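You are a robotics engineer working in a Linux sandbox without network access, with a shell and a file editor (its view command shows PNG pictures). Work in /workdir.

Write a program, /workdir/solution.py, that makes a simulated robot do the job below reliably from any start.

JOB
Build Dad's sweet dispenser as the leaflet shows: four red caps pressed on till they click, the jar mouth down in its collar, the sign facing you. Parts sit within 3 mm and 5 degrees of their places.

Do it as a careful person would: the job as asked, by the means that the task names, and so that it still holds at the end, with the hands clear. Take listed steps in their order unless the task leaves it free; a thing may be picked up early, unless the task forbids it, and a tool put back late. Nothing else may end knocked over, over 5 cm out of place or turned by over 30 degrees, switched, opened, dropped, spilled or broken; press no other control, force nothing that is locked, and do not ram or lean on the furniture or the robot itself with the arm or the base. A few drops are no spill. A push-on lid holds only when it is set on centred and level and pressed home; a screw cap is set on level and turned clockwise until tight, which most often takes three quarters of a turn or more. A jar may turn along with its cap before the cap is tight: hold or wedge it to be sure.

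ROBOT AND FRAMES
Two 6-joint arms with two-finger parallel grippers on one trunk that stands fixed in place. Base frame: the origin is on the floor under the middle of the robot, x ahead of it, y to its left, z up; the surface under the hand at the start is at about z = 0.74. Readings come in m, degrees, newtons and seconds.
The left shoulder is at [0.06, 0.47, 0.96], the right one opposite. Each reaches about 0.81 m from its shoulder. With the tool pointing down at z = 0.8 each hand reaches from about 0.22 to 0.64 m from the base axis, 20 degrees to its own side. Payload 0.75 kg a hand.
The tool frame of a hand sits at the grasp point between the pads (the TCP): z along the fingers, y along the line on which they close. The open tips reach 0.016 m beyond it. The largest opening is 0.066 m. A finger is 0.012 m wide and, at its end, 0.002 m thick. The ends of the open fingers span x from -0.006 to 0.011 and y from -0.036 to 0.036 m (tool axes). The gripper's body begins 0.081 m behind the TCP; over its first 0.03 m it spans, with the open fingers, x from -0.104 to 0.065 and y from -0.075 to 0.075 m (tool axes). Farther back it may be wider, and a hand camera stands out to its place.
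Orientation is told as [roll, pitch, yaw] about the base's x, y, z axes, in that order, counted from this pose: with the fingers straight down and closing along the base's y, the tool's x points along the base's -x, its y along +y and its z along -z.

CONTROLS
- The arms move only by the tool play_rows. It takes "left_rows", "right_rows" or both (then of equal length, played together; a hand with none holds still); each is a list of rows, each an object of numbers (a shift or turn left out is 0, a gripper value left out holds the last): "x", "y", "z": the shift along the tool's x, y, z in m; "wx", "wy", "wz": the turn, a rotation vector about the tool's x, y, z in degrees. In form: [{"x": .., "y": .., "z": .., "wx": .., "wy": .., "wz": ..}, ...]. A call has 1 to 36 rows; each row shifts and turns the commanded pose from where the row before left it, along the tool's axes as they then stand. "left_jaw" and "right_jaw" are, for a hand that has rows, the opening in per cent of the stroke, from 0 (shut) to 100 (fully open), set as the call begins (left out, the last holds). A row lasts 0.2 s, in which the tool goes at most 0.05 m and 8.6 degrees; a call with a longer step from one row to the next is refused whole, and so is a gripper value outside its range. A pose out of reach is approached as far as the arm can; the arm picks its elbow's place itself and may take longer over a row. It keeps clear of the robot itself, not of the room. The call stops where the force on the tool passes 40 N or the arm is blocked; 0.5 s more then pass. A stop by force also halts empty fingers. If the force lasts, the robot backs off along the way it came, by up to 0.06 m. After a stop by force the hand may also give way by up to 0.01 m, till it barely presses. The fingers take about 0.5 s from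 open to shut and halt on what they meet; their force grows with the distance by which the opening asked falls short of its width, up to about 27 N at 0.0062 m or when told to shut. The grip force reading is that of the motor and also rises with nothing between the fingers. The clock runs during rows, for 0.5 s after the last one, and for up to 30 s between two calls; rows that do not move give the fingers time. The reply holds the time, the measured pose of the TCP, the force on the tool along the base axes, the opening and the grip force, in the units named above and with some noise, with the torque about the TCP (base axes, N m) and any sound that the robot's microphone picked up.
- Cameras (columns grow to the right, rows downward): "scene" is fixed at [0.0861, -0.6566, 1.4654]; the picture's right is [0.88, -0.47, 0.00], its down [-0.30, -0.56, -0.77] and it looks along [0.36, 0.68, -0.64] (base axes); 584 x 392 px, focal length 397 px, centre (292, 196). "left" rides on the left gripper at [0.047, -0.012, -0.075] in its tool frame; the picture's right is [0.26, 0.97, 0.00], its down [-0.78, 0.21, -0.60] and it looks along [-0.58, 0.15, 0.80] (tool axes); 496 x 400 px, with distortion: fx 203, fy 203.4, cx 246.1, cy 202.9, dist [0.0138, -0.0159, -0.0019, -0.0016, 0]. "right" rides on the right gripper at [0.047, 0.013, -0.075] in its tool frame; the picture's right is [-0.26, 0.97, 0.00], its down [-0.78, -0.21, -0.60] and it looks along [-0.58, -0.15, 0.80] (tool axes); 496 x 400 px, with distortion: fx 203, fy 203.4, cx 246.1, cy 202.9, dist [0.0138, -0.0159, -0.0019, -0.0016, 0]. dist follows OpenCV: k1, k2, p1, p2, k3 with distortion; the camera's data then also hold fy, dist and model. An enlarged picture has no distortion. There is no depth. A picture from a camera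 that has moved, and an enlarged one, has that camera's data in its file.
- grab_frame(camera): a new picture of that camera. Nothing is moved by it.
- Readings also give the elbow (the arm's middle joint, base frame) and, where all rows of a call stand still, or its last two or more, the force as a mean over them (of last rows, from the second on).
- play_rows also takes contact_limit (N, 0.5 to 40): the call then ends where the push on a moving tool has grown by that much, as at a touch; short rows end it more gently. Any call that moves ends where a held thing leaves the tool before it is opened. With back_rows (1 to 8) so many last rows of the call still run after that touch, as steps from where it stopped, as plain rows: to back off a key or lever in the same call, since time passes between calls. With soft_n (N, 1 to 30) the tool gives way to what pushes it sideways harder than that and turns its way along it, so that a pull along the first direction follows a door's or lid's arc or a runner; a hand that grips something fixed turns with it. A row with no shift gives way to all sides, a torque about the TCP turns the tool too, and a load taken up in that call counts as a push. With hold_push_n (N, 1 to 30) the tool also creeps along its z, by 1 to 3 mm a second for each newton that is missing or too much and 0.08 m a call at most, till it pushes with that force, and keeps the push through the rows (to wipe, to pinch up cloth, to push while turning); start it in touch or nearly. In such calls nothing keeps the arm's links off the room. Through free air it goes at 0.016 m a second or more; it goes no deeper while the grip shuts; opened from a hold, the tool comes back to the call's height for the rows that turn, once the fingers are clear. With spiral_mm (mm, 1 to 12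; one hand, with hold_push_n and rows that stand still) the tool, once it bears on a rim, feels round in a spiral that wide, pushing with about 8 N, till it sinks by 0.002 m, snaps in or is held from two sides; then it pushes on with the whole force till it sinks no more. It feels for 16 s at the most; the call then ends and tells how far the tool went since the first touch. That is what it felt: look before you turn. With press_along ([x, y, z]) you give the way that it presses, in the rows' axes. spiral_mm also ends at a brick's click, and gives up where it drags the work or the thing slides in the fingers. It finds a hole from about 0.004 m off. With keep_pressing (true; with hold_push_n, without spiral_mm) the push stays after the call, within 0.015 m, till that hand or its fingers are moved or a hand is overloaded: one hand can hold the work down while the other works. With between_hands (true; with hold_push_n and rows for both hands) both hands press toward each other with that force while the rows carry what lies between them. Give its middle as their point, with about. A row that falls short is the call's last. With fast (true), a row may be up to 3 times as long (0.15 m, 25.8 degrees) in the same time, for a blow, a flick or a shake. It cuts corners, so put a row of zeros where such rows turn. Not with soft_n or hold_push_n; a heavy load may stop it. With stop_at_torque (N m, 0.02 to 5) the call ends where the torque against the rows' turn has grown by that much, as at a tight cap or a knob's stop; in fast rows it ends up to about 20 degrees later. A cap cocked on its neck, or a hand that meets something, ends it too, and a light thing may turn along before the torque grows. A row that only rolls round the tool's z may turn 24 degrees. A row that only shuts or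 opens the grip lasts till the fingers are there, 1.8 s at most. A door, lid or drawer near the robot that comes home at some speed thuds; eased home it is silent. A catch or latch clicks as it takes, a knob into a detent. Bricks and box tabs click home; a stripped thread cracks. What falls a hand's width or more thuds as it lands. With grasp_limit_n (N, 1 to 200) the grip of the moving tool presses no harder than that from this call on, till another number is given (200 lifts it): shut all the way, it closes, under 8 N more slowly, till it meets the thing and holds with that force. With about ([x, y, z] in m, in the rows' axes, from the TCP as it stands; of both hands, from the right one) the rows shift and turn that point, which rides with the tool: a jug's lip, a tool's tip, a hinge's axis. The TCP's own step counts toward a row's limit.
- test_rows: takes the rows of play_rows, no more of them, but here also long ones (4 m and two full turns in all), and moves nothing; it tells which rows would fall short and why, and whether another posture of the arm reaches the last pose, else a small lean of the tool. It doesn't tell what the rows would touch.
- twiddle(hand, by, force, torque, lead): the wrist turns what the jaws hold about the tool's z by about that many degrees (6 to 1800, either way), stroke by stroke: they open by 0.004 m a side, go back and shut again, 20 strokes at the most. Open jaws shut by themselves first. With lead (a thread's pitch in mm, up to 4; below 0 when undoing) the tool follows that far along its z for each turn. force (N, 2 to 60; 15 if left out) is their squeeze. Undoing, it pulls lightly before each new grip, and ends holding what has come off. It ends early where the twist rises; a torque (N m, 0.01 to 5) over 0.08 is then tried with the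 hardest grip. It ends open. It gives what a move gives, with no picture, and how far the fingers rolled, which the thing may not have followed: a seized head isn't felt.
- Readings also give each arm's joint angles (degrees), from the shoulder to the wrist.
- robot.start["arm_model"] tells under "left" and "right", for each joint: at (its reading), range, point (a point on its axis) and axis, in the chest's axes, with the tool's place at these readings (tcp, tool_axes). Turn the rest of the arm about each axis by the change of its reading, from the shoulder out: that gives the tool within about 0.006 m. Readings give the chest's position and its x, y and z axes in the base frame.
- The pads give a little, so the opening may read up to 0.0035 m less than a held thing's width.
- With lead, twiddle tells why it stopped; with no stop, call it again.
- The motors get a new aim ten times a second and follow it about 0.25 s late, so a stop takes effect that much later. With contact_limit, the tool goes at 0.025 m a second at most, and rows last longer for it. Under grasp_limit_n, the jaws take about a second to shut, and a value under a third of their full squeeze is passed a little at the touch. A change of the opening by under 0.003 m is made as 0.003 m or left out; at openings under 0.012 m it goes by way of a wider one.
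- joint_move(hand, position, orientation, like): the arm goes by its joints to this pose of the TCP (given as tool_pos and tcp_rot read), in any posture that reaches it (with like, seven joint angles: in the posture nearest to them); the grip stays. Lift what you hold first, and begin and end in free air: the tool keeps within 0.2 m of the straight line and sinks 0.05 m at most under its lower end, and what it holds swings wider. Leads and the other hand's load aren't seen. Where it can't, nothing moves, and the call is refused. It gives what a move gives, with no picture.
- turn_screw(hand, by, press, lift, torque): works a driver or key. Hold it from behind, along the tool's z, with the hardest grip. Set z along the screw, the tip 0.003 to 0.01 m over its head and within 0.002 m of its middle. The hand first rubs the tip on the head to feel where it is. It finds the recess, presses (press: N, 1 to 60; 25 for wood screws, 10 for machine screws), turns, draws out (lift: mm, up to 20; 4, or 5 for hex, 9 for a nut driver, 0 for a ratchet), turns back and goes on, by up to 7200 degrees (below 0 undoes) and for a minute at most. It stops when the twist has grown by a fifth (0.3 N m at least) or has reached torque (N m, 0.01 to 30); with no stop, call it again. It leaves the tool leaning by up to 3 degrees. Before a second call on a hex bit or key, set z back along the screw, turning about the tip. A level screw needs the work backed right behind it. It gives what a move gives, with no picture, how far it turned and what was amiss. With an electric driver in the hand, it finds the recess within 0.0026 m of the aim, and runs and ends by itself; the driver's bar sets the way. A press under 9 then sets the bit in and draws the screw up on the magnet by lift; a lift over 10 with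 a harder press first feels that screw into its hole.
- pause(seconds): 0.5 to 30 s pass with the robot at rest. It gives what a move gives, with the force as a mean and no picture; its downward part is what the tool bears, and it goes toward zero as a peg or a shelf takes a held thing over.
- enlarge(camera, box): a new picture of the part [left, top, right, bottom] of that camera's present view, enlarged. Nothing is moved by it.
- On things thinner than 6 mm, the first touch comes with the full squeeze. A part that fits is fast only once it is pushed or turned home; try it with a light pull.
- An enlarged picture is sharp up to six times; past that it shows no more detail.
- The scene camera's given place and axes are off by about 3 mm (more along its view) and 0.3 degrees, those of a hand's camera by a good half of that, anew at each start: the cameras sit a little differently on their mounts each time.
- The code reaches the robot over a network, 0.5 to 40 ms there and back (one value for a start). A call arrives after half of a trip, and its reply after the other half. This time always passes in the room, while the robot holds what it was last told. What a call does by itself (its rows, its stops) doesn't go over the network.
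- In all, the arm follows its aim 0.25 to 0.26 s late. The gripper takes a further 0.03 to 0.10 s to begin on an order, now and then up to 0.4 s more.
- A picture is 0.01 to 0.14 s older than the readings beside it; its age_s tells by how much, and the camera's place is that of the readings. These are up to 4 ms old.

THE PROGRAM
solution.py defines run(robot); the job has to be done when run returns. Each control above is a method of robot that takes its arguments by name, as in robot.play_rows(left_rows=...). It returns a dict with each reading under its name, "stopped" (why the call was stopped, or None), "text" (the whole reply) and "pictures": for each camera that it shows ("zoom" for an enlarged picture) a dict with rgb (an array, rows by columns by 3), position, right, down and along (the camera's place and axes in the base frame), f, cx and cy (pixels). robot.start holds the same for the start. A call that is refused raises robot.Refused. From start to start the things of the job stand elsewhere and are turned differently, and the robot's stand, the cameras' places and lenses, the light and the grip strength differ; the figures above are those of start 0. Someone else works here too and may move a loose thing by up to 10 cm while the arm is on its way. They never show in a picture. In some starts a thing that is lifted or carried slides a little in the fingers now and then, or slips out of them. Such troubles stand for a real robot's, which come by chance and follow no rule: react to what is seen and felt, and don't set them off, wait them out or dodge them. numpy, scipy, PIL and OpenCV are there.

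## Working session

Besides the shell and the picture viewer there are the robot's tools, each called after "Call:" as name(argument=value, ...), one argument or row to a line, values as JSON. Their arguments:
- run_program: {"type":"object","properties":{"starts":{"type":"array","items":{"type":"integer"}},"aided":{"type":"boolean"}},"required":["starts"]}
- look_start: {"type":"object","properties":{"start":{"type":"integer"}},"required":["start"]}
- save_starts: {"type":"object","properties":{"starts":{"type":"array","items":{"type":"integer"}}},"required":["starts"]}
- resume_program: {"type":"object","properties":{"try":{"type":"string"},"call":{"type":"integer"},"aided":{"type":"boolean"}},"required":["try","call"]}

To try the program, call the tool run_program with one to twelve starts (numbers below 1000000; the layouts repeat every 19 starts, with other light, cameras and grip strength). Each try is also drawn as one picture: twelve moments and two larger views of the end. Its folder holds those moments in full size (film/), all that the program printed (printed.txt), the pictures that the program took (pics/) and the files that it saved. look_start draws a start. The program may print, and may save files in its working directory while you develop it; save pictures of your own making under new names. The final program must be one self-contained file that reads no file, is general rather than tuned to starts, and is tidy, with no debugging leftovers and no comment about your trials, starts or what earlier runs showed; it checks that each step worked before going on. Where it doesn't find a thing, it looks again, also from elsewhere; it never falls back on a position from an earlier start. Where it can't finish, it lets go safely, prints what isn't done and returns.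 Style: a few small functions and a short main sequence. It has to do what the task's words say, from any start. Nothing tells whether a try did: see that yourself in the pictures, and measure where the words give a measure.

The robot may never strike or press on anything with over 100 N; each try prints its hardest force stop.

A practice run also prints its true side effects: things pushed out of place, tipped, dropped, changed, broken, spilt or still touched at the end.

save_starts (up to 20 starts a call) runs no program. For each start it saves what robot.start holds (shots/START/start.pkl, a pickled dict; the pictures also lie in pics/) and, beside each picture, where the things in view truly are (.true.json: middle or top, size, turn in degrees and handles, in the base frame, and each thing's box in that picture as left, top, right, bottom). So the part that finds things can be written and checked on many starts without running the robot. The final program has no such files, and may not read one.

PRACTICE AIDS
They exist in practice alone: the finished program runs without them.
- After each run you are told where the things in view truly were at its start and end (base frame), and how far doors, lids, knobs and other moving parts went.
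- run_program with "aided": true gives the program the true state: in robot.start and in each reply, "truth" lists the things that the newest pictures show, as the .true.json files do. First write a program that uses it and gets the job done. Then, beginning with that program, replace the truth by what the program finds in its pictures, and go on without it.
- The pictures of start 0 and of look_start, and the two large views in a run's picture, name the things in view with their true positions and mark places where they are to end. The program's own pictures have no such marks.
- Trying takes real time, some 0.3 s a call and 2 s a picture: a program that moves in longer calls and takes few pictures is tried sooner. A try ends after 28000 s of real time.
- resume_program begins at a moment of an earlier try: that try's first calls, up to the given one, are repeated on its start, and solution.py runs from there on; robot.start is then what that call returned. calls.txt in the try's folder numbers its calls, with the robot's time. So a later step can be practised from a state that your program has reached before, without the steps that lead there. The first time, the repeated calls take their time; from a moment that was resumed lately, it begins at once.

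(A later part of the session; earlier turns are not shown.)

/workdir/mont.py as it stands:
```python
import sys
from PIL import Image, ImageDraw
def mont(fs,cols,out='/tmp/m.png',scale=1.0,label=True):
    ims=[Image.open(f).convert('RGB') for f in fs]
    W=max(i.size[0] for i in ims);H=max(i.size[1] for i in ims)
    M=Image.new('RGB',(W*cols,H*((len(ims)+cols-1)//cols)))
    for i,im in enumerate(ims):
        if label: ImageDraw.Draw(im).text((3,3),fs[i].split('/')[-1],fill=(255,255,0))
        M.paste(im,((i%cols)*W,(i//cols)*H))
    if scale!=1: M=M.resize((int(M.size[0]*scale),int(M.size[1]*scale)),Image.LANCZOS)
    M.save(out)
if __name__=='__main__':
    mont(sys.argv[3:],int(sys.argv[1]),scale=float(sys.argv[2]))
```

```bash
cd /workdir && cat src/p6_grip.py src/p7_job.py
```

```text
# ------------------------------------------------------------------------------------ planning grips

HOVER = 20.0


class Grip:
    """A way to hold a part: the tool's pose in the part's frame, and the part's width between the pads."""

    def __init__(self, tool, width, rank):
        self.tool, self.width, self.rank = tool, width, rank


def all_grips(kind):
    grips = []
    for rank, (point, axis, width) in enumerate(kind.grips):
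        for closing in (np.array(axis), -np.array(axis)):
            T = pose(point)
            T[:3, :3] = np.c_[np.cross(closing, -Z), closing, -Z]
            grips += [Grip(T @ pose(turn=Y * lean) @ pose(-PAD), width, 0 if len(kind.grips) > 8 else 0.2 * rank) for lean in range(-50, 51, 10)]
    return grips


def backed(T, distance):
    return T @ pose((0, 0, -distance))


def stand_off(thing, T, tool):
    """How far to draw back along the tool until the tips are well above a thing that stands at T."""
    return (apply(T, thing.shape.corners)[:, 2].max() + 22 - apply(tool, TIP)[2]) / max(-tool[2, 2], 0.6)


def strain(arm, tools, easy=62):
    """What these tool poses cost in lean and in stretch of the arm; infinite out of reach."""
    joints = [arm.solve(T) - arm.errors[:6] for T in tools]
    room, elbow = min(joint_room(q) for q in joints), min(q[2] for q in joints)
    if room < 3 or max(np.abs(q - joints[0]).max() for q in joints) > 60:
        return np.inf
    return (angle(tools[0][:3, 2], -Z) / 30) ** 2 + (max(0, easy - elbow) / 14) ** 2 + (max(0, 12 - room) / 8) ** 2


class Station:
    """Equally good poses at which a part is taken or left, and what that costs an arm with some grip."""

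    def __init__(self, bench, thing, poses, lift, slack, easy=62):
        self.thing, self.poses, self.lift, self.slack, self.easy = thing, poses, lift, slack, easy
        self.standing, self.strains, self.crowdings = bench.standing([thing]), {}, {}

    def gap(self, grip):
        return min(FULL_GAP, grip.width + self.slack)

    def tools(self, grip, T):
        tool = T @ grip.tool
        return [tool, raised(tool, self.lift), backed(tool, stand_off(self.thing, T, tool))]

    def options(self, arm, grip):
        """(strain, key, pose) for each pose, the easiest first."""
        options = []
        for T in self.poses:
            tool = T @ grip.tool
            key = (arm, (tool.round(2) + 0.0).tobytes())
            if key not in self.strains:
                self.strains[key] = strain(arm, self.tools(grip, T), self.easy) if tool[2, 2] < -0.55 else np.inf
            options.append((self.strains[key], key, T))
        return sorted(options, key=lambda option: option[0])

    def crowding(self, arm, grip, T):
        tool, lifted, away = self.tools(grip, T)
        both, cost = self.standing + [(self.thing.shape, T)], 0.0
        for at, standing in ((tool, both), (between(tool, away, 0.4), both), (away, both), (lifted, self.standing)):
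            body = arm.body(arm.solve(at), FULL_GAP if at is away else self.gap(grip))
            for shapes, wanted in ((body[:2], min(5, self.slack / 2 - 0.5)), (body[2:], 15)):
                share = clearance(shapes, standing, wanted) / wanted
                if share < 0.3:
                    return np.inf
                cost = max(cost, 4 * (1 - share) ** 2)
        return cost

    def cost(self, arm, grip, limit):
        """The least cost under the limit, and the pose that has it."""
        best = (limit, None)
        for cost, key, T in self.options(arm, grip):
            if cost < best[0]:
                if key not in self.crowdings:
                    self.crowdings[key] = self.crowding(arm, grip, T)
                if cost + self.crowdings[key] < best[0]:
                    best = (cost + self.crowdings[key], T)
        return best


class Move:
    """One pick and put: which arm, which grip, and the part's pose at the end."""

    def __init__(self, cost, arm=None, grip=None, station=None, target=None):
        self.cost, self.arm, self.grip, self.station, self.target = cost, arm, grip, station, target


def best_move(arms, source, station, grips, limit=np.inf):
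    """The cheapest move from one station to another that costs less than the limit."""
    options, best = [], Move(limit)
    for arm, grip in itertools.product(arms, grips):
        least = source.options(arm, grip)[0][0] + grip.rank
        if least < limit:
            options.append((least + station.options(arm, grip)[0][0], arm, grip))
    for least, arm, grip in sorted(options, key=lambda option: option[0]):
        if least >= best.cost:
            break
        put, target = station.cost(arm, grip, best.cost - grip.rank)
        if target is not None:
            take, start = source.cost(arm, grip, best.cost - grip.rank - put)
            if start is not None:
                best = Move(take + put + grip.rank, arm, grip, station, target)
    return best


def free_spots(bench, part):
    """Poses near the middle of the bench at which a part can be put down with room round it."""
    shape, standing, spots = part.shape, bench.standing([part]), []
    foot = shape.corners[shape.corners[:, 2] < shape.corners[:, 2].min() + 12] * [1, 1, 0]
    wide = np.vstack([foot + 4 * np.sign(foot), foot / 2])
    for offset, yaw in itertools.product(grid(230, 18), (0, 90, 180, 270)[:4 // len(part.kind.twins) or 1]):
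        T = bench.base.pose @ flat(*offset, yaw)
        T = flat(*T[:2, 3], 0, yaw_of(T))
        floors, under = bench.floor(apply(T, wide)), apply(flat(*offset, yaw), wide) - Z
        if np.ptp(floors) == 0 and offset[1] > -75 and (floors[0] < TABLE + BASE_THICK or BASE.shape.holds(under).all()):
            spots.append(raised(T, floors[0] - shape.corners[:, 2].min()))
    spots.sort(key=lambda T: max(norm(T[:2, 3] - arm.shoulder[:2, 3]) for arm in bench.arms))
    return (T for T in spots if clearance([(shape, raised(T, 7))], standing, 6.5) > 6)


def plan_move(bench, part):
    """The next move of a part: to its seat, or else to a spot from which another grip takes it there."""
    grips, seat = all_grips(part.kind), bench.seat(part)
    source = Station(bench, part, [part.pose], 35, 16)
    seats = Station(bench, part, [seat @ pose(turn=Z * twin) for twin in part.kind.twins], part.kind.depth + HOVER, 8, 85)
    best = best_move(bench.arms, source, seats, grips)
    best.final = True
    if best.cost > 12 and part.kind not in (PANE, PANEL, SIGN):
        for spot in itertools.islice(free_spots(bench, part), 24):
            station = Station(bench, part, [spot], HOVER, 16)
            first = best_move(bench.arms, source, station, grips, best.cost - 4)
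            second = best_move(bench.arms, station, seats, grips, best.cost - 4 - first.cost) if first.arm else first
            if second.arm:
                best, best.cost, best.final = first, first.cost + second.cost + 4, False
    if best.arm is None:
        raise Stuck("no grip takes the %s to its place" % part.name)
    return best


def base_goal(bench):
    """The base's pose at the front of the mat, square to the trays, and the middle of the gap between them."""
    left, right = [apply(tray.pose, (150 * side, -145, 0)) for tray, side in zip(bench.trays, (1, -1))]
    middle, play = (left + right) / 2, max(0, (left[1] - right[1]) / 2 - 113)
    yaw = np.mean([yaw_of(tray.pose) for tray in bench.trays])
    return flat(middle[0] + 62, np.clip(15, middle[1] - play, middle[1] + play), TABLE + BASE_THICK, yaw), middle[1]

# ------------------------------------------------------------------------------------ handling

IN_HAND = (3, 1, 3, 1.2, 3, 1.2)
AT_REST = (2, 2, 1.5, 0.3, 0.3, 0.5)
ASKEW = (3, 3, 3, 0.5, 0.5, 0.5)


def note(*words):
    pass


def draw_back(arm, distance):
    arm.slide(backed(arm.pose, distance), 25)


def reach_in(arm, tool, away):
    """Go down the tool's axis to a pose, correcting on the way; draws back if something is in the way."""
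    for distance in (max(away / 2, 16), 7, 0, 0):
        if norm(six(inv(backed(tool, distance)) @ arm.pose)[:3]) > 1.3:
            arm.slide(backed(tool, distance), free=False)
            if (arm.pose - arm.bound_for)[2, 3] > 6:
                draw_back(arm, away - distance + 10)
                raise Stuck("something is in the way of the %s hand" % arm.name)
            arm.learn()


def grasp(bench, arm, thing, grip, gap):
    """Look at a thing from close by, and close the fingers on it."""
    planned, tool = thing.pose, thing.pose @ grip.tool
    away = stand_off(thing, planned, tool)
    park(bench, arm.other)
    if arm.gap < FULL_GAP - 3:
        arm.jaw(FULL_GAP)
    go_to(bench, arm, backed(tool, away))
    if not look_again(bench, arm, thing):
        raise Lost(thing)
    if norm(thing.corners - apply(planned, thing.shape.corners)).max() > 9:
        raise Stuck("the %s does not stand as planned" % thing.name)
    if gap < FULL_GAP:
        arm.jaw(gap)
    reach_in(arm, thing.pose @ grip.tool, away)
    note("grasp", thing.name, six(inv(thing.pose @ grip.tool) @ arm.pose))
    arm.jaw(0)
    note(" gap", arm.gap, grip.width, (arm.pose - arm.bound_for)[:3, 3])
    if not grip.width - 3.7 < arm.gap < grip.width + 3:
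        arm.jaw(gap)
        draw_back(arm, away)
        raise Stuck("the fingers missed the %s" % thing.name)


def pick(bench, arm, part, grip):
    grasp(bench, arm, part, grip, min(FULL_GAP, grip.width + 16))
    arm.hold.local, arm.load = pose(PAD), part
    off_centre = apply(inv(arm.pose) @ part.pose @ grip.tool, PAD)[1]
    part.put(pose(-off_centre * arm.pose[:3, 1]) @ part.pose, arm.hold)
    arm.goal = arm.told_joints
    arm.slide(raised(arm.pose, 35), 8)


def post_watcher(bench, arm, target):
    """Bring the other hand to where its camera sees the held part go into its seat; False if it can't."""
    part, watcher, tool = arm.load, arm.other, target @ inv(arm.carried)
    point = apply(target, Z * part.kind.depth)
    busy = bench.standing() + [b for T in (tool, backed(tool, 90), arm.pose) for b in arm.body(arm.solve(T), FULL_GAP)]
    covers = [(t.shape, t.pose) for t in bench.built() if not t.kind.clear] + arm.body(arm.solve(tool), arm.gap)
    foot = apply(raised(target, part.kind.depth + 4), part.shape.points[part.shape.points[:, 2] < part.shape.corners[:, 2].min() + 9])
    options = []
    for lean, sideways in itertools.product((35, 50, 62), (-40, -20, 0, 20, 40)):
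        T = lookout(watcher, point, 230, lean, sideways, 0)
        if watcher.room(T) > 5:
            eye = (T @ watcher.eye)[:3, 3]
            hidden = np.any([shape.hides(apply(inv(P), eye), apply(inv(P), foot)) for shape, P in covers], axis=0)
            options.append((hidden.mean() + abs(sideways) / 400 + abs(lean - 50) / 200, T))
    for _, T in sorted(options, key=lambda option: option[0]):
        if clearance(watcher.body(watcher.solve(T), watcher.gap), busy, 35) >= 35:
            travel(bench, watcher, T)
            return True
    return False


def watch(bench, arm, target, watched):
    """Refine the pose of the part in the hand, and of the dispenser, from pictures of both."""
    part, built = arm.load, bench.built()
    points = np.vstack([part.corners, apply(target, part.shape.corners + 15 * np.sign(part.shape.corners) * [1, 1, 0])])
    views = [a.picture(points) for a in [arm, arm.other][:1 + watched]]
    loose = {arm.hold: IN_HAND, bench.base: AT_REST}
    before = part.pose, bench.base.pose
    if watched:
        fit(views[1:], built, {views[1]: ASKEW}, bench.known(), (12, 9, 7, 5, 4, 3))
        loose[views[1]] = ASKEW
    agreement = fit(views, [part] + built, loose, bench.known())
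    note(" watch", np.array(list(agreement.values())) * 10, six(inv(before[0]) @ part.pose), six(inv(before[1]) @ bench.base.pose))
    return agreement


def offset(arm, target):
    """Where the held part is, seen from its target."""
    return six(inv(target) @ arm.load.pose)


def lower(arm, target, height, free=True):
    """Bring the held part to a height over its target; gives the height that it gets to."""
    arm.slide(raised(target, height) @ inv(arm.carried), 8, free)
    note("  lower %.1f" % height, offset(arm, target))
    return offset(arm, target)[2]


def rub_down(arm, target, height, wide, rows=30):
    """As lower, but feeling for the way."""
    arm.feel(raised(target, height) @ inv(arm.carried), arm.load.pose[:3, 3], wide, rows)
    note("  rub %.1f" % height, offset(arm, target))
    return offset(arm, target)[2]


def push_home(arm, target):
    """Lower a part that has entered its seat to the bottom; whether it gets there."""
    height = offset(arm, target)[2]
    for beyond, wide in ((4, 2), (7, 5), (11, 8)):
        while True:
            before, height = height, rub_down(arm, target, max(height - 16, 0) - beyond, wide, 12)
            if height < 2.2 or before - height < 2:
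                break
        if height < 2.2:
            return True
    return False


def insert(bench, arm, part, twin):
    """Line the held part up over its seat and rub it in; where it stays on the rim, lift it and try again."""
    rim, watched = part.kind.depth, False
    travel(bench, arm, way_out(bench, arm, raised(bench.seat(part) @ twin, rim + HOVER) @ inv(arm.carried)))
    watch(bench, arm, bench.seat(part) @ twin, watched)
    for attempt in range(8):
        lower(arm, bench.seat(part) @ twin, rim + 11, attempt == 0)
        if attempt == 2:
            watched = post_watcher(bench, arm, bench.seat(part) @ twin)
        watch(bench, arm, bench.seat(part) @ twin, watched)
        target = bench.seat(part) @ twin
        for height in (rim + 7, rim + 4):
            lower(arm, target, height)
        if rub_down(arm, target, rim - 5, 5.5 + attempt / 2) < rim - 2 and (press_cap if part.kind is CAP else push_home)(arm, target):
            return
    raise Stuck("the %s does not go in" % part.name)


def press_cap(arm, target):
    """Push the held cap down until it clicks."""
    for force in (8, 14, 20, 28):
        arm.goal = arm.told_joints
        arm.press(arm.pose, arm.load.pose[:3, 3], [-force * Z])
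        note("  press", force, offset(arm, target), [k for k in arm.reply if 'sound' in k])
        if "click" in arm.reply["text"]:
            return True
    return True


def set_down(bench, arm, target):
    """Put the held part down on a free spot."""
    go_to(bench, arm, raised(target, HOVER) @ inv(arm.carried))
    watch(bench, arm, target, False)
    for height in (10, 4, -3):
        lower(arm, target, height, height > 0)


def release(bench, arm, slack, parent):
    """Let go of the part where it is, and draw back."""
    part = arm.load
    arm.relax()
    part.put(part.pose, parent)
    arm.load = None
    arm.jaw(arm.gap + slack)
    arm.goal = arm.told_joints
    draw_back(arm, stand_off(part, part.pose, arm.pose))


def inspect(bench, arm, part):
    """Look how a part that was let go of sits in the dispenser."""
    arm.jaw(FULL_GAP)
    view = arm.picture(apply(part.pose, part.shape.corners * [1.3, 1.3, 1]), 1.3)
    agreement = fit([view], bench.built(), {bench.base: AT_REST}, bench.known())
    seat = part.local
    again = fit([view], bench.built(), {bench.base: AT_REST, part: (1.5, 1.5, 2, 2, 2, 2)}, bench.known())
    note("inspect", part.name, np.array(list(agreement.values())) * 10, again[part] * 10, six(inv(seat) @ part.local))
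    part.local = seat
    return agreement[part]


class Lost(Stuck):
    def __init__(self, thing):
        super().__init__("the %s is not where it was" % thing.name)
        self.thing = thing


def install(bench, part):
    for _ in range(3):
        bench.level_base()
        move = plan_move(bench, part)
        note("plan", part.name, move.arm.name, move.final, "%.1f" % move.cost, six(move.grip.tool))
        twin = inv(bench.seat(part)) @ move.target
        pick(bench, move.arm, part, move.grip)
        if move.final:
            insert(bench, move.arm, part, twin)
            release(bench, move.arm, 8, bench.base)
            part.local = part.seat @ twin
            inspect(bench, move.arm, part)
            return
        set_down(bench, move.arm, move.target)
        release(bench, move.arm, 16, None)
        part.put(flat(*part.pose[:2, 3], move.target[2, 3], yaw_of(part.pose)))


# ------------------------------------------------------------------------------------ the base


def plan_drag(bench, target):
    """The move that takes the base as far as may be towards a pose. Only the land between the mortises turns it."""
    base = bench.base
    for share in (1, 0.7, 0.4, 0.2):
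        end, best = between(base.pose, target, share), Move(np.inf)
        grips = [g for g in all_grips(BASE) if g.width > 20 or abs(yaw_of(inv(base.pose) @ end)) < 4]
        for arm in bench.arms:
            smooth = [g for g in grips if all(strain(arm, [between(base.pose, end, s) @ g.tool for s in (a, a + 0.34)]) < np.inf
                                              for a in (0, 0.33, 0.66))]
            for grip in smooth:
                grip.rank = 0 if grip.width > 20 else 10
            move = best_move([arm], Station(bench, base, [base.pose], 0, 12), Station(bench, base, [end], 0, 12), smooth, best.cost)
            best = move if move.arm else best
        if best.arm:
            return best
    raise Stuck("the base is out of reach")


def drag(bench, move):
    """Grip the base and slide it to a pose in short steps; the command runs ahead by as much as the arm trails."""
    arm, base, gap, turns = move.arm, bench.base, move.grip.width + 12, move.grip.width > 20
    grasp(bench, arm, base, move.grip, gap)
    start, command = base.pose, arm.pose
    count = int(max(norm((move.target - start)[:2, 3]) / 20, abs(yaw_of(inv(start) @ move.target)) / 12)) + 1
    for k in range(1, count + 6):
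        before, way = arm.pose, between(start, move.target, min(k / count, 1))
        miss, turn = (way - base.pose)[:3, 3] * [1, 1, 0], turns * yaw_of(inv(base.pose) @ way)
        if k > count and norm(miss) < 5 and abs(turn) < 2.5:
            break
        about = base.pose[:3, 3] + (command - arm.pose)[:3, 3]
        command = pose(about + 0.8 * miss, Z * 0.8 * turn) @ pose(-about) @ command
        if norm((command - arm.pose)[:3, 3]) > 100 or arm.room(command) < -6:
            break
        arm.slide(command, 8, False)
        guess = arm.pose @ inv(before) @ base.pose
        base.put(flat(*guess[:2, 3], base.pose[2, 3], yaw_of(guess)))
        seen = k % 2 or look_again(bench, arm, base, 21)
        note(" drag", seen, six(base.pose), miss, turn, (arm.pose - command)[:3, 3], arm.gap)
        if not seen:
            break
    arm.relax()
    arm.jaw(gap)
    arm.goal = arm.told_joints
    draw_back(arm, 60)
    arm.jaw(FULL_GAP)
    if not look_again(bench, arm, base, 21):
        raise Lost(base)


def bring_base(bench):
    """Slide the base to the front of the mat, where both hands reach it, with its front to the robot."""
    for _ in range(8):
        goal, middle = base_goal(bench)
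        (x, y), turn = bench.base.pose[:2, 3], wrap(yaw_of(goal) - yaw_of(bench.base.pose))
        if norm(goal[:2, 3] - (x, y)) < 14 and abs(turn) < 5:
            return
        if abs(turn) > 20:
            centred = abs(y - middle) < 8 and x < goal[0, 3] + 40
            goal = flat(goal[0, 3] + 10, middle, goal[2, 3], yaw_of(bench.base.pose) + centred * np.clip(turn, -100, 100))
        move = plan_drag(bench, goal)
        note("plan drag", move.arm.name, move.cost, move.grip.width, six(move.grip.tool), six(move.target))
        drag(bench, move)
    raise Stuck("the base does not get to its place")
```

```bash
cd /workdir && cat dev/full.py dev/harness.py lg.sh; cat dev/drysol.py; cat dev/plantest.py; ls dev runs
```

```text
import sys; sys.path.insert(0,'/workdir/dev')
from harness import *
RESUME=None
def retry(b,f,*a):
    for k in range(3):
        try: return f(b,*a)
        except Lost as e:
            log('LOST',e)
            if any(x.load for x in b.arms): raise
            survey(b)
        except Stuck as e:
            log('STUCK',e)
            if any(x.load for x in b.arms): raise
    raise Stuck('gave up')
def run(robot):
    R=Rec(robot)
    try:
        if RESUME: b=load_state(R,*RESUME); install_hooks(R,b)
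        else:
            b=Bench(R); install_hooks(R,b)
            log(calibrate(b)); survey(b); save_state('survey')
        retry(b,bring_base); save_state('base')
        for p in b.parts:
            if p.parent is None: retry(b,install,p); save_state(p.name.replace(' ','_'))
    except Exception: log(traceback.format_exc()); print(traceback.format_exc()[-300:])
    CUR['flush']()
import pickle,time,os,sys,traceback
import numpy as np, cv2
import core
from core import *
np.set_printoptions(precision=1,suppress=True,linewidth=200)
class Rec:
    def __init__(s,robot):
        s.robot=robot; s.start=robot.start; s.Refused=robot.Refused; s.n=0; s.truth={}; s.note(robot.start); s.log=[]
    def note(s,r):
        tr=r.get('truth')
        if tr: s.truth=tr['things'] if isinstance(tr,dict) else tr
    def __getattr__(s,n):
        if n.startswith('__'): raise AttributeError(n)
        def f(**k):
            r=getattr(s.robot,n)(**k); s.n+=1; s.note(r); return r
        return f
_log=None
def log(*a):
    global _log
    if _log is None or _log.name!=os.path.abspath('log.txt'): _log=open(os.path.abspath('log.txt'),'a')
    print(*a,file=_log,flush=True)
def overlay(view,things,others=None,scale=1):
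    im=cv2.resize(np.clip(255*(view.rgb/255.)**.8,0,255).astype('u1'),None,fx=scale,fy=scale,interpolation=cv2.INTER_CUBIC)
    for t in things:
        e=Edges(view,t,others or things)
        if len(e.ids)<5: continue
        e.measure(1.2)
        for p,a in zip(e.pixels,e.support): cv2.circle(im,tuple(np.round((p+0.5)*scale*16-8).astype(int)),9,(0,255,0) if a>0.5 else (255,0,255),-1,cv2.LINE_AA,4)
    return im
# ---- logging of notes, views, checkpoints
VIEWS=[]; CUR={}
def install_hooks(R,b,keep=True):
    os.makedirs('v',exist_ok=True); CUR.update(R=R,b=b,view=None)
    def flush():
        while VIEWS:
            v=VIEWS.pop(); ts=[]
            for t in b.known():
                n=Thing(t.name,t.kind); n.put(CUR['poses'].get(t.name,t.pose)); ts.append(n)
            cv2.imwrite('v/%03d.jpg'%v.n,np.hstack([np.clip(255*(v.rgb/255.)**.8,0,255).astype('u1'),overlay(v,ts)])[...,::-1],[1,92])
            if keep: pickle.dump(dict(tag=str(v.n),arm=v.hand,rgb=v.rgb,f=v.f,centre=v.centre,pose=v.pose,fingers=[T for _,T in v.fingers],other=[T for _,T in v.other_arm],truth=v.truth,tool=v.tool,gap=v.gap,prior=v.prior,post={t.name:t.pose for t in ts},load=v.load),open('v/%03d.pkl'%v.n,'wb'))
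    CUR['flush']=flush; CUR['poses']={}
    if not hasattr(Arm,'_pic'): Arm._pic,Arm._play=Arm.picture,Arm.play
    def pic(a,*x,**k):
        v=Arm._pic(a,*x,**k); v.n,v.hand,v.truth,v.tool,v.gap=R.n,a.name,R.truth,a.pose,a.gap; v.prior={t.name:t.pose for t in b.known()}; v.load=a.load and a.load.name; VIEWS.append(v); return v
    def play(a,*x,**k):
        flush(); p0=a.pose
        try: Arm._play(a,*x,**k)
        finally:
            g=a.bound_for; print('#%d %s rows %d want'%(R.n,a.name[0],len(x[0])),(g-p0)[:3,3],'miss',(a.pose-g)[:3,3],'dq',a.told_joints-a.goal,'lag',a.command-a.told_joints,'h',''.join('-0+'[int(h)+1] for h in a.heading),'droop',a.droop,'slack',a.slack[:3],'gap %.1f'%a.gap,'F',np.array(a.reply[a.name+'_contact_force']),k or '',file=open('moves.txt','a'))
        extra=[l for l in a.reply['text'].split('\n') if not l.startswith(('time','left','right','chest'))]
        if any(extra): log('#%d TEXT'%R.n,*extra)
    Arm.picture,Arm.play=pic,play
    core.note=lambda *a:log('#%d'%R.n,*[np.round(x,1) if isinstance(x,(float,np.floating)) else x for x in a])
def save_state(tag):
    R,b=CUR['R'],CUR['b']; CUR['flush'](); nodes=[b.base]+b.trays+b.parts+b.arms+[a.hold for a in b.arms]
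    st=dict(n=R.n,nodes=[(n.local,nodes.index(n.parent) if n.parent else None) for n in nodes],arms=[(a.errors,(a.command,a.droop,a.goal,a.heading,a.slack),a.mount,{k:v for k,v in a.lens.items()},nodes.index(a.load) if a.load else None,a.told,a.gap) for a in b.arms])
    pickle.dump(st,open('state_%s.pkl'%tag,'wb')); log('== state',tag,'call',R.n,'time',b.arms[0].reply['time'],b.arms[1].reply['time'],'cpu %.0f'%time.process_time())
def load_state(R,fn,start):
    st=pickle.load(open(fn,'rb')); R.n=st['n']; real=R.start; R.start=pickle.load(open(f'/workdir/shots/{start%19}/start.pkl','rb')); b=Bench(R); R.start=real
    nodes=[b.base]+b.trays+b.parts+b.arms+[a.hold for a in b.arms]
    for n,(l,p) in zip(nodes,st['nodes']): n.local,n.parent=l,None if p is None else nodes[p]
    for a,(e,aim,m,lens,ld,told,gap) in zip(b.arms,st['arms']):
        a.errors,(a.command,a.droop,a.goal,a.heading,a.slack),a.mount,a.lens,a.load,a.gap=e,(*aim,SLACK)[:5],m,lens,None if ld is None else nodes[ld],gap; a.set_told(told)
        if 'left_tool_pos' in real: a.read(real)
    return b
#!/bin/bash
# usage: lg.sh RUNDIR [grep-v pattern]
grep -v " find " /workdir/runs/$1*/log.txt | grep -Ev "${2:-ZZZZ}" | sed -E 's/watch \[ ?([0-9.]+)[^]]*\]/watch \1/; s/(inspect [a-z0-9 ]*) \[ ?([0-9.]+)[^]]* ([0-9.]+) *\]/\1 \2 .. \3/; s/ +/ /g' | cut -c1-150
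# runs solution.py's run() on the fake robot with vision stubbed, to catch crashes before using the simulator
import sys,os; sys.path.insert(0,'/workdir/dev'); sys.path.insert(0,'/workdir'); os.makedirs('/tmp/dry',exist_ok=True); os.chdir('/tmp/dry'); open('log.txt','w'); open('moves.txt','w')
from dry import *
import harness
F=Fake(1); F.r['text']=''; F.w=10
ls=harness.load_state
def load_state(R,fn,start):
    real=R.start; R.start={}; b=ls(R,fn,start); R.start=real
    for a in b.arms:
        h=a.name; F.T[h]=a.shoulder@frames(a.command)[-1]; F.q[h]=a.told_joints; F.M[h]=a.told; F.r[h+'_finger_gap']=a.gap/1000; F.a[h].mount=a.mount
    F.play_rows(); return b
harness.load_state=load_state
g0=core.grasp
def grasp(bench,arm,thing,grip,gap): F.w=grip.width; return g0(bench,arm,thing,grip,gap)
core.grasp=grasp; pr=F.play_rows
def play(**k):
    for h in('left','right'):
        if k.get(h+'_jaw')==0: F.r[h+'_finger_gap']=F.w/1000; del k[h+'_jaw']
    return pr(**k)
F.play_rows=play
import solution
bf=core.best_fit; core.best_fit=lambda v,t,*a,**k:(t.put(flat(553,0,770,-90)) if t.kind is BASE and t.local is None else 0,.9)[1]
core.fit=lambda views,things,loose,others=(),*a,**k:{t:.9 for t in things}
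solution.run(F); os.system('tail -12 log.txt')
import sys,json; sys.path.insert(0,'/workdir/dev')
from truthy import *
from dry import Fake
def layout(s):
    b=Bench(Fake(s)); T={}
    for c in('scene','left','right'):
        for t in json.load(open(f'/workdir/shots/{s}/pics/000_{c}.true.json'))['things']: T[t['name'],tuple(t['centre'])]=t
    ts=true_things(T.values())
    for th in [b.base]+b.trays+b.parts:
        m=[t for t in ts if t.kind is th.kind]
        if m: m.sort(key=lambda t:t.pose[1,3]); th.put(m[0].pose); ts.remove(m[0])
    if b.trays[1].local is None:
        p=[p for p in b.parts if p.kind in (SIGN,PANEL,PANE) and p.local is not None][0]; b.trays[1].put(p.pose@pose(-np.array(RACK_SLOTS[p.kind][0])))
    if b.trays[0].local is None: b.trays[0].put(pose((0,580,0))@b.trays[1].pose)
    for k,p in enumerate(b.parts[1:3]):
        p.put(b.trays[0].pose@pose(RACK_SLOTS[BOARD][1-k]))
    return b
if __name__=='__main__':
  for s in map(int,sys.argv[1:]):
    b=layout(s); b.base.put(base_goal(b)[0]); print(s,b.base.pose[:2,3].round(),end=' '); t0=time.time()
    for p in b.parts:
        if p.local is None: print('?',end=' '); p.put(b.base.pose@p.seat,b.base); continue
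        for k in range(3):
            try: m=plan_move(b,p); arm,g,final,cost=m.arm,m.grip,m.final,m.cost
            except Stuck as e: print(p.name[:5],'STUCK',end=' '); p.put(b.base.pose@p.seat,b.base); break
            print('%s%s:%s%+d/%.0f/e%.0f'%(p.name[:2]+p.name[-1],'' if final else '*',arm.name[0].upper(),np.degrees(np.arcsin(-g.tool[2,0])).round(),cost,arm.solve(m.target@g.tool)[2]),end=' ')
            p.put(m.target,b.base if final else None)
            if final: break
    print('%.0fs'%(time.time()-t0))
dev:
__pycache__
camdata.py
camfit.py
camfit2.py
core.py
dbg.py
dry.py
dry2.py
drysol.py
errfit.py
exp.py
findtest.py
fitdims.py
fitfinger.py
fitpar.py
full.py
geo.py
harness.py
ikfit.py
ikfit2.py
kin.py
lv.py
models0.py
plantest.py
plot.py
rect.py
rect2.py
sysid.py
truthy.py
util.py

runs:
002_start1
003_start11
004_start11
004_start12
005_start1
006_start1
006_start10
006_start13
006_start15
006_start3
007_start7
008_start7
009_start7
010_start7
011_start7
012_start12
012_start16
013_start7
014_start1
014_start9
015_start1
015_start9
016_start1
017_start0
017_start10
017_start14
017_start25
017_start26
017_start5
018_start0
018_start10
018_start14
018_start5
019_start5
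020_start1
021_start1
022_start1
023_start1
024_start1
025_start1
026_start1
027_start1
028_start1
029_start1
```

```bash
cd /workdir
./lg.sh 029 | cut -c1-130 | head -90; cat dev/dry.py
```

```text
== state base call 274 time 592.1 592.1 cpu 1
#274 plan cap 1 right False 13.1 [ -0.3 1. 19.9 -137.6 105.6 12. ]
#283 grasp cap 1 [ 0.4 -0.9 -0. 0.2 0.1 0.1]
#284 gap 14.9 16 [-0.2 0.4 0.1]
#288 watch 9. [ 0.5 1.6 -0.5 1. 0.6 -0. ] [ 1.7 -0.9 2.2 0.3 0. -0.2]
#289 lower 10.0 [ 3.7 2.4 7.6 -0.3 -0.2 -0.5]
#290 lower 4.0 [-0.8 2. 4. 0. 0.1 -0.1]
#291 lower -3.0 [ 0. 1.4 -0. 0.1 0.2 -0.2]
#294 plan cap 1 left True 5.9 [ 0. -6.6 17.8 -116.4 -116.4 -20.5]
#301 grasp cap 1 [-0.4 1.1 0.3 -0.3 -0. 0.3]
#302 gap 14.9 16 [ 0.6 -1.1 0. ]
#306 watch 2. [ 0.4 0.3 -1.4 1.6 -0.5 -0. ] [-0.5 1.5 0.3 -0. 0.4 -0.4]
#307 lower 19.6 [-1.9 2.5 22. 0.4 0. 0.2]
#308 watch 2.7 [ 0.1 0. -0.2 0.5 0.1 0.1] [ 0.6 -0.1 1.7 -0.4 -0.2 0.2]
#309 lower 15.6 [-0.8 1.2 16.8 0.3 0.4 0.1]
#310 lower 12.6 [-0.4 0.5 13.2 0.1 0.2 0.1]
#311 rub 3.6 [-1.5 -2.3 3.9 -0. 0. 0.1]
#312 press 8 [-0.5 -6.8 -1.1 -1.8 -0. -0.5] []
#313 TEXT heard: snap
#313 press 14 [ 1. -11.2 -3.3 -4.5 0.6 -2. ] []
#314 press 20 [ 1.3 -13.4 -4. -7.7 2. -3.7] []
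#315 press 28 [ 1.6 -16.4 -4.3 -11. 3.3 -5.2] []
#320 inspect cap 1 8.3 .. 7.9 8.9 [-0.3 -0.2 0.6 -0.6 0.1 0.3]
== state cap_1 call 320 time 700.1 641.9 cpu 9
#320 plan cap 2 right False 10.4 [ 0. -4.9 18.8 -122. -122. -10.7]
#330 grasp cap 2 [ 2.4 2.4 -1.7 -0.5 0.4 0.5]
#331 gap 14.9 16 [-0. 0.3 -0.1]
#336 watch 9.3 [-0.9 -0.2 -1.3 1. 1.1 -0. ] [-0.6 -0.9 -2. 0.1 -0. -0.1]
#337 lower 10.0 [-3.9 2.3 14.8 0.6 1.1 -0.1]
#338 lower 4.0 [ 2.6 -0.4 1.4 -0.6 -0.5 -0.1]
#339 lower -3.0 [ 1.2 0.4 -0.1 -0.3 -0.1 -0. ]
#342 plan cap 2 left True 2.7 [ -1.7 -6.4 17.8 -131.9 -101.2 -23.3]
#349 grasp cap 2 [ 0.1 -0.9 0.6 0.2 0.1 -0.1]
#350 gap 14.6 16 [ 0.4 -0.7 0.3]
#354 watch 2.6 [-0.1 0.9 2.3 4. -1.2 -0.1] [ 0.1 -0.4 0.6 -0.1 0. -0.1]
#355 lower 19.6 [ 2.7 0.6 20.5 0.3 -0.3 0.1]
#356 watch 4.8 [ 0.7 0.3 -0.6 0.3 -0.6 0. ] [-0.4 -0.1 -0.4 -0.2 0.4 0.2]
#357 lower 15.6 [-0.4 -0.7 14.8 -0.1 0.2 -0.1]
#358 lower 12.6 [ 0.2 -0.7 13.7 -0.2 0.3 -0.3]
#359 rub 3.6 [-3. 0.3 4.5 0.2 -0.2 0.2]
#360 press 8 [-3.8 -1.1 3.7 -0.2 -0.1 0.2] []
#361 TEXT heard: snap
#361 press 14 [-6. -5.9 1.8 -1.4 0.8 -0.2] []
#362 press 20 [-7.7 -8.4 1.4 -2.2 1.7 -0.9] []
#363 press 28 [ -9. -11.5 1.1 -3.1 2.7 -1.6] []
#368 inspect cap 2 9.1 .. 2.6 8.5 [-0.3 -0.1 -2. -0.9 0.7 0.1]
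== state cap_2 call 368 time 816.2 758.9 cpu 19
#368 plan cap 3 right False 15.3 [ -1. 0. 19.9 -179.3 0. 15.7]
#376 grasp cap 3 [-0.1 0.1 0.9 -0.2 -0.2 0.3]
#377 gap 14.9 16 [-0.3 -0.5 0.1]
#381 watch 9.4 [-0.9 0.8 0.2 0.5 -0.8 -0. ] [-0.8 0.2 1.6 0.1 0.2 0.3]
#382 lower 10.0 [-0.3 0.4 10.4 -0.2 -0.1 0.1]
#383 lower 4.0 [ 0.2 0.1 4.6 -0.2 -0.1 -0.1]
#384 lower -3.0 [-0.7 0.5 0.3 0. 0.2 -0.2]
#387 plan cap 3 right True 8.1 [ 8.1 -0. 16.5 -0. -150. -0. ]
#395 grasp cap 3 [ 1.4 -0.1 0.4 -0.1 0.1 -0. ]
#396 gap 14.9 16 [-0. -0.1 -0.2]
#399 watch 9.5 [-0. -0.7 0.3 -0.6 0.6 0. ] [ 0.3 -0.8 1.2 0. -0.2 -0.4]
#400 lower 19.6 [-0.2 -0.9 23. -0.1 0.1 -0.1]
#401 watch 9.5 [-0. -0. 0.1 -0.1 -0.1 0. ] [-0.1 0.1 -0.1 -0. 0. 0. ]
#402 lower 15.6 [ 0.7 -1.2 15.6 -0.1 -0.3 0. ]
#403 lower 12.6 [ 0.7 -1.1 12.2 -0.3 -0.4 -0. ]
#404 rub 3.6 [-0.5 0.1 1.8 -0. 0.2 0.1]
#405 TEXT heard: snap
#405 press 8 [ 3.5 0. -0.9 1. -1.8 1.3] []
#406 press 14 [ 8.8 -0.5 -1.5 2.8 -5.3 3.1] []
#407 press 20 [17.2 -1.6 -2.5 4.6 -9.6 5.3] []
Traceback (most recent call last):
 File "solution.py", line 24, in run
 if p.parent is None: retry(b,install,p); save_state(p.name.replace(' ','_'))
 ~~~~~^^^^^^^^^^^^^
 File "solution.py", line 6, in retry
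 try: return f(b,*a)
 ~^^^^^^
 File "/workdir/dev/core.py", line 1434, in install
 insert(bench, move.arm, part, twin)
 ~~~~~~^^^^^^^^^^^^^^^^^^^^^^^^^^^^^
 File "/workdir/dev/core.py", line 1373, in insert
 if rub_down(arm, target, rim - 5, 5.5 + attempt / 2) < rim - 2 and (press_cap if part.kind is CAP else push_home)(arm, target):
 ~~~~~~~~~~~~~~~~~~~~~~~~~~~~~~~~~~~~~~~~~~~~~~^^^^^^^^^^^^^
 File "/workdir/dev/core.py", line 1382, in press_cap
 arm.press(arm.pose, arm.load.pose[:3, 3], [-force * Z])
 ~~~~~~~~~^^^^^^^^^^^^^^^^^^^^^^^^^^^^^^^^^^^^^^^^^^^^^^
 File "/workdir/dev/core.py", line 544, in press
 self.follow([self.solve(T) + force @ give for force in forces], pace, False)
 ~~~~~~~~~~~^^^^^^^^^^^^^^^^^^^^^^^^^^^^^^^^^^^^^^^^^^^^^^^^^^^^^^^^^^^^^^^^^
 File "/workdir/dev/core.py", line 509, in follow
 self.play(commands + commands[-1:] * (4 if pace > 20 else 2))
 ~~~~~~~~~^^^^^^^^^^^^^^^^^^^^^^^^^^^^^^^^^^^^^^^^^^^^^^^^^^^^
 File "/workdir/dev/harness.py", line 47, in play
# crash catcher: kinematic fake robot with stored pictures
import sys,pickle; sys.path.insert(0,'/workdir/dev')
from harness import *
class Fake:
    class Refused(Exception): pass
    def __init__(s,n):
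        s.start=pickle.load(open(f'/workdir/shots/{n}/start.pkl','rb')); s.r=dict(s.start); s.calls=0
        s.a={h:Arm(s,h) for h in('left','right')}; s.T={h:a.told for h,a in s.a.items()}; s.q={h:a.told_joints for h,a in s.a.items()}; s.M=dict(s.T)
    def play_rows(s,**k):
        s.calls+=1
        for h in s.T:
            for w in k.get(h+'_rows',[]):
                assert norm([w[a] for a in'xyz'])<=.05 and norm([w['w'+a] for a in'xyz'])<=8.6
                s.T[h]=s.T[h]@pose([1000*w[a] for a in'xyz'],[w['w'+a] for a in'xyz'])
                c=joints_for(inv(s.a[h].shoulder)@s.T[h])-np.array([0,-.4,-.2,0,0,0]); s.q[h]=np.clip(s.q[h],c-SLACK,c+SLACK)
            s.M[h]=s.a[h].shoulder@frames(s.q[h])[-1]
            s.r[h+'_tool_pos']=s.M[h][:3,3]/1000; s.r[h+'_tcp_rot']=Rotation.from_matrix((s.M[h]@DOWN)[:3,:3]).as_euler('xyz',degrees=True)
            if h+'_jaw' in k: s.r[h+'_finger_gap']=k[h+'_jaw']*.00066
        s.r['stopped']=None; return dict(s.r)
    def enlarge(s,camera,box):
        C=s.M[camera]@s.a[camera].mount; p=dict(s.start['pictures'][camera]); z=496/(box[2]-box[0])
        p.update(position=C[:3,3]/1000,right=C[:3,0],down=C[:3,1],along=C[:3,2],f=203*z,cx=(p['cx']-box[0])*z,cy=(p['cy']-box[1])*z); return dict(pictures=dict(zoom=p))
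if __name__=='__main__':
    b=Bench(Fake(1)); bf=core.best_fit; core.best_fit=lambda v,t,*a,**k:(bf(v,t,*a,**k),t.put(flat(553,0,770,-90)),.9)[2]
    t=time.time(); print(calibrate(b),time.time()-t)
```

```bash
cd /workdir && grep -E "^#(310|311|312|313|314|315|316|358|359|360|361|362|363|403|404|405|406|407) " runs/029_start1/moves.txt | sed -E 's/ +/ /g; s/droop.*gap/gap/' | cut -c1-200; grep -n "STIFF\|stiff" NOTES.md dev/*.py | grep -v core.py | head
```

```text
#310 l rows 4 want [-0.5 1.3 -4.2] miss [ 0.3 -0.5 0.6] dq [-0. -0.1 0. 0. -0.2 -0.1] lag [0.3 0.4 0. 0.3 0.3 0.5] h +++0-+ gap 14.9 F [ 1. -2.1 3.3] 
#311 l rows 33 want [-0.3 0.5 -9.6] miss [2. 1.8 0.3] dq [ 0.3 0.1 -0.2 0. 0.2 0.2] lag [-0. 0.3 0.3 0.3 0. 0.3] h +++--+ gap 14.9 F [ 2.6 -1.7 2.9] 
#312 l rows 8 want [ 2.1 10.6 -15.9] miss [-2. -6.6 11. ] dq [-0.3 -0.7 -0.7 -1.1 0.2 -0. ] lag [0.5 1. 0.7 1.5 0. 0.4] h +++++0 gap 14.9 F [-0.6 -1.4 10.1] 
#313 l rows 11 want [ 2.9 17.6 -26.3] miss [ -3.6 -13.8 24.3] dq [-0.8 -1.6 -1.3 -1.7 0.4 0.2] lag [ 1. 2. 1.4 2. -0.2 0.2] h +++++0 gap 14.9 F [-6.3 1.7 16.7] 
#314 l rows 14 want [ 2.4 22.6 -35.2] miss [ -2.7 -21.3 34.8] dq [-1.2 -2.3 -2.1 -1.7 0. -0. ] lag [1.5 2.7 2.2 2.1 0.2 0.2] h +++++0 gap 14.9 F [ 0.1 -6.2 24.3] 
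#315 l rows 17 want [ -0.4 27. -46.6] miss [ 0.2 -25. 46.5] dq [-1.3 -3.3 -2.8 -1.8 0.1 -0.3] lag [1.6 3.6 2.9 2.1 0.1 0.5] h +++++0 gap 14.9 F [-7.1 1.6 29.9] 
#316 l rows 6 want [ -0.2 25. -46.5] miss [ -0.8 -25.8 46.9] dq [-1.5 -3.3 -2.9 -1.7 0.2 -0.4] lag [ 0.1 -0.1 -0.1 0.2 0.1 0.3] h +++++0 gap 14.9 F [-4.7 4.9 -1.8] 
#358 l rows 4 want [-0.1 -0.7 -2.3] miss [-0.5 0.4 1.2] dq [-0.1 -0.1 -0.1 0.3 0.4 -0. ] lag [-0.1 0.4 0.3 -0.2 -0.1 0.6] h 0++--+ gap 14.6 F [ 0.4 -0.6 3.6] 
#359 l rows 33 want [ 0.5 -0.4 -10.2] miss [2.8 1.3 0.9] dq [ 0.4 0. -0.2 -0.3 0.1 0.3] lag [ 0.1 0.4 0.5 0.3 -0. 0.3] h +++--+ gap 14.6 F [ 0.7 -1.1 4.9] 
#360 l rows 7 want [ -1.9 7.5 -13.5] miss [ 1.8 -6. 12.8] dq [-0. -0.9 -0.7 -0.9 -0.3 -0.1] lag [0.5 1.3 0.9 0.9 0.3 0.4] h +++++0 gap 14.6 F [-2.5 1.5 10. ] 
#361 l rows 10 want [ -3.4 13.1 -23.2] miss [ 3. -8.3 21.5] dq [-0.2 -1.7 -1. -0.6 -0.2 -0.2] lag [0.7 2.1 1.3 0.6 0.2 0.5] h +++++0 gap 14.4 F [-3.1 1.6 14.5] 
#362 l rows 13 want [ -5.6 17.9 -31.9] miss [ 5.7 -15.3 31.6] dq [-0.3 -2.3 -1.8 -1.2 -0.7 0.1] lag [0.8 2.7 2.1 1.2 0.7 0.4] h +++++0 gap 14.4 F [-1.9 -1.2 21.2] 
#363 l rows 16 want [ -8.9 24.2 -43.4] miss [ 8.4 -21.1 43.3] dq [-0.4 -3.3 -2.3 -1.5 -1.1 0.1] lag [0.9 3.7 2.6 1.5 1.2 0.3] h +++++0 gap 14.4 F [-4.1 0.3 27.2] 
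#403 r rows 4 want [ 1. 0.8 -3. ] miss [-0.8 -0.8 -0.4] dq [ 0.1 0.1 -0.1 -0.3 0.4 0.4] lag [-0.4 0.1 0.9 0.4 -0.8 -0.9] h -+++-- gap 14.9 F [-2.7 -1.7 2.4] 
#404 r rows 33 want [ 0.8 0.8 -8.6] miss [ 0. 0.5 -1.8] dq [-0. 0.2 0.1 0.3 -0.2 -0.4] lag [-0.4 -0.1 0.8 -0.1 -0.4 -0.3] h -+++-- gap 14.9 F [3.9 4. 3.4] 
#405 r rows 10 want [ 2.1 -13.4 -20.3] miss [-1.5 10. 17.8] dq [ 0.3 -1.1 -0.8 1.9 -0.1 -0.2] lag [-0.7 1.2 1.7 -1.7 -0.5 -0. ] h 0++-+0 gap 14.9 F [-4.8 -0.7 13.1] 
#406 r rows 14 want [ 3.2 -22.9 -33.2] miss [-3. 18.5 33. ] dq [ 0.8 -2.2 -1.4 2.8 -0.1 0.1] lag [-1.4 2.3 2.3 -2.6 -0.5 -0.2] h 0++-+0 gap 14.9 F [ 4. 7.3 22.1] 
#407 r rows 17 want [ 3.3 -30.3 -43.5] miss [-3. 23. 42.8] dq [ 0.8 -3. -1.7 3.5 -0.1 0. ] lag [-2.3 3.1 2.6 -3.2 -0.5 -0.2] h 0++-+0 gap 14.9 F [-2.5 3.2 29.7] 
#407 r rows 21 want [ 1.5 -37.4 -54.8] miss [-1.5 37.4 54.8] dq [-0. -3.5 -2.4 9.3 -1.5 0. ] lag [-2.3 3.1 2.6 -3.2 -0.5 -0.2] h +++-+0 gap 14.9 F [-2.5 3.2 29.7] 
```

```bash
cd /workdir && ls runs/029_start1/v/*.jpg | tr '\n' ' ' | sed 's#runs/029_start1/v/##g'; python3 mont.py 2 0.8 runs/029_start1/v/{306,308,368,399}.jpg
```

```text
278.jpg 288.jpg 297.jpg 306.jpg 308.jpg 320.jpg 325.jpg 336.jpg 345.jpg 354.jpg 356.jpg 368.jpg 372.jpg 381.jpg 390.jpg 399.jpg 401.jpg 
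```

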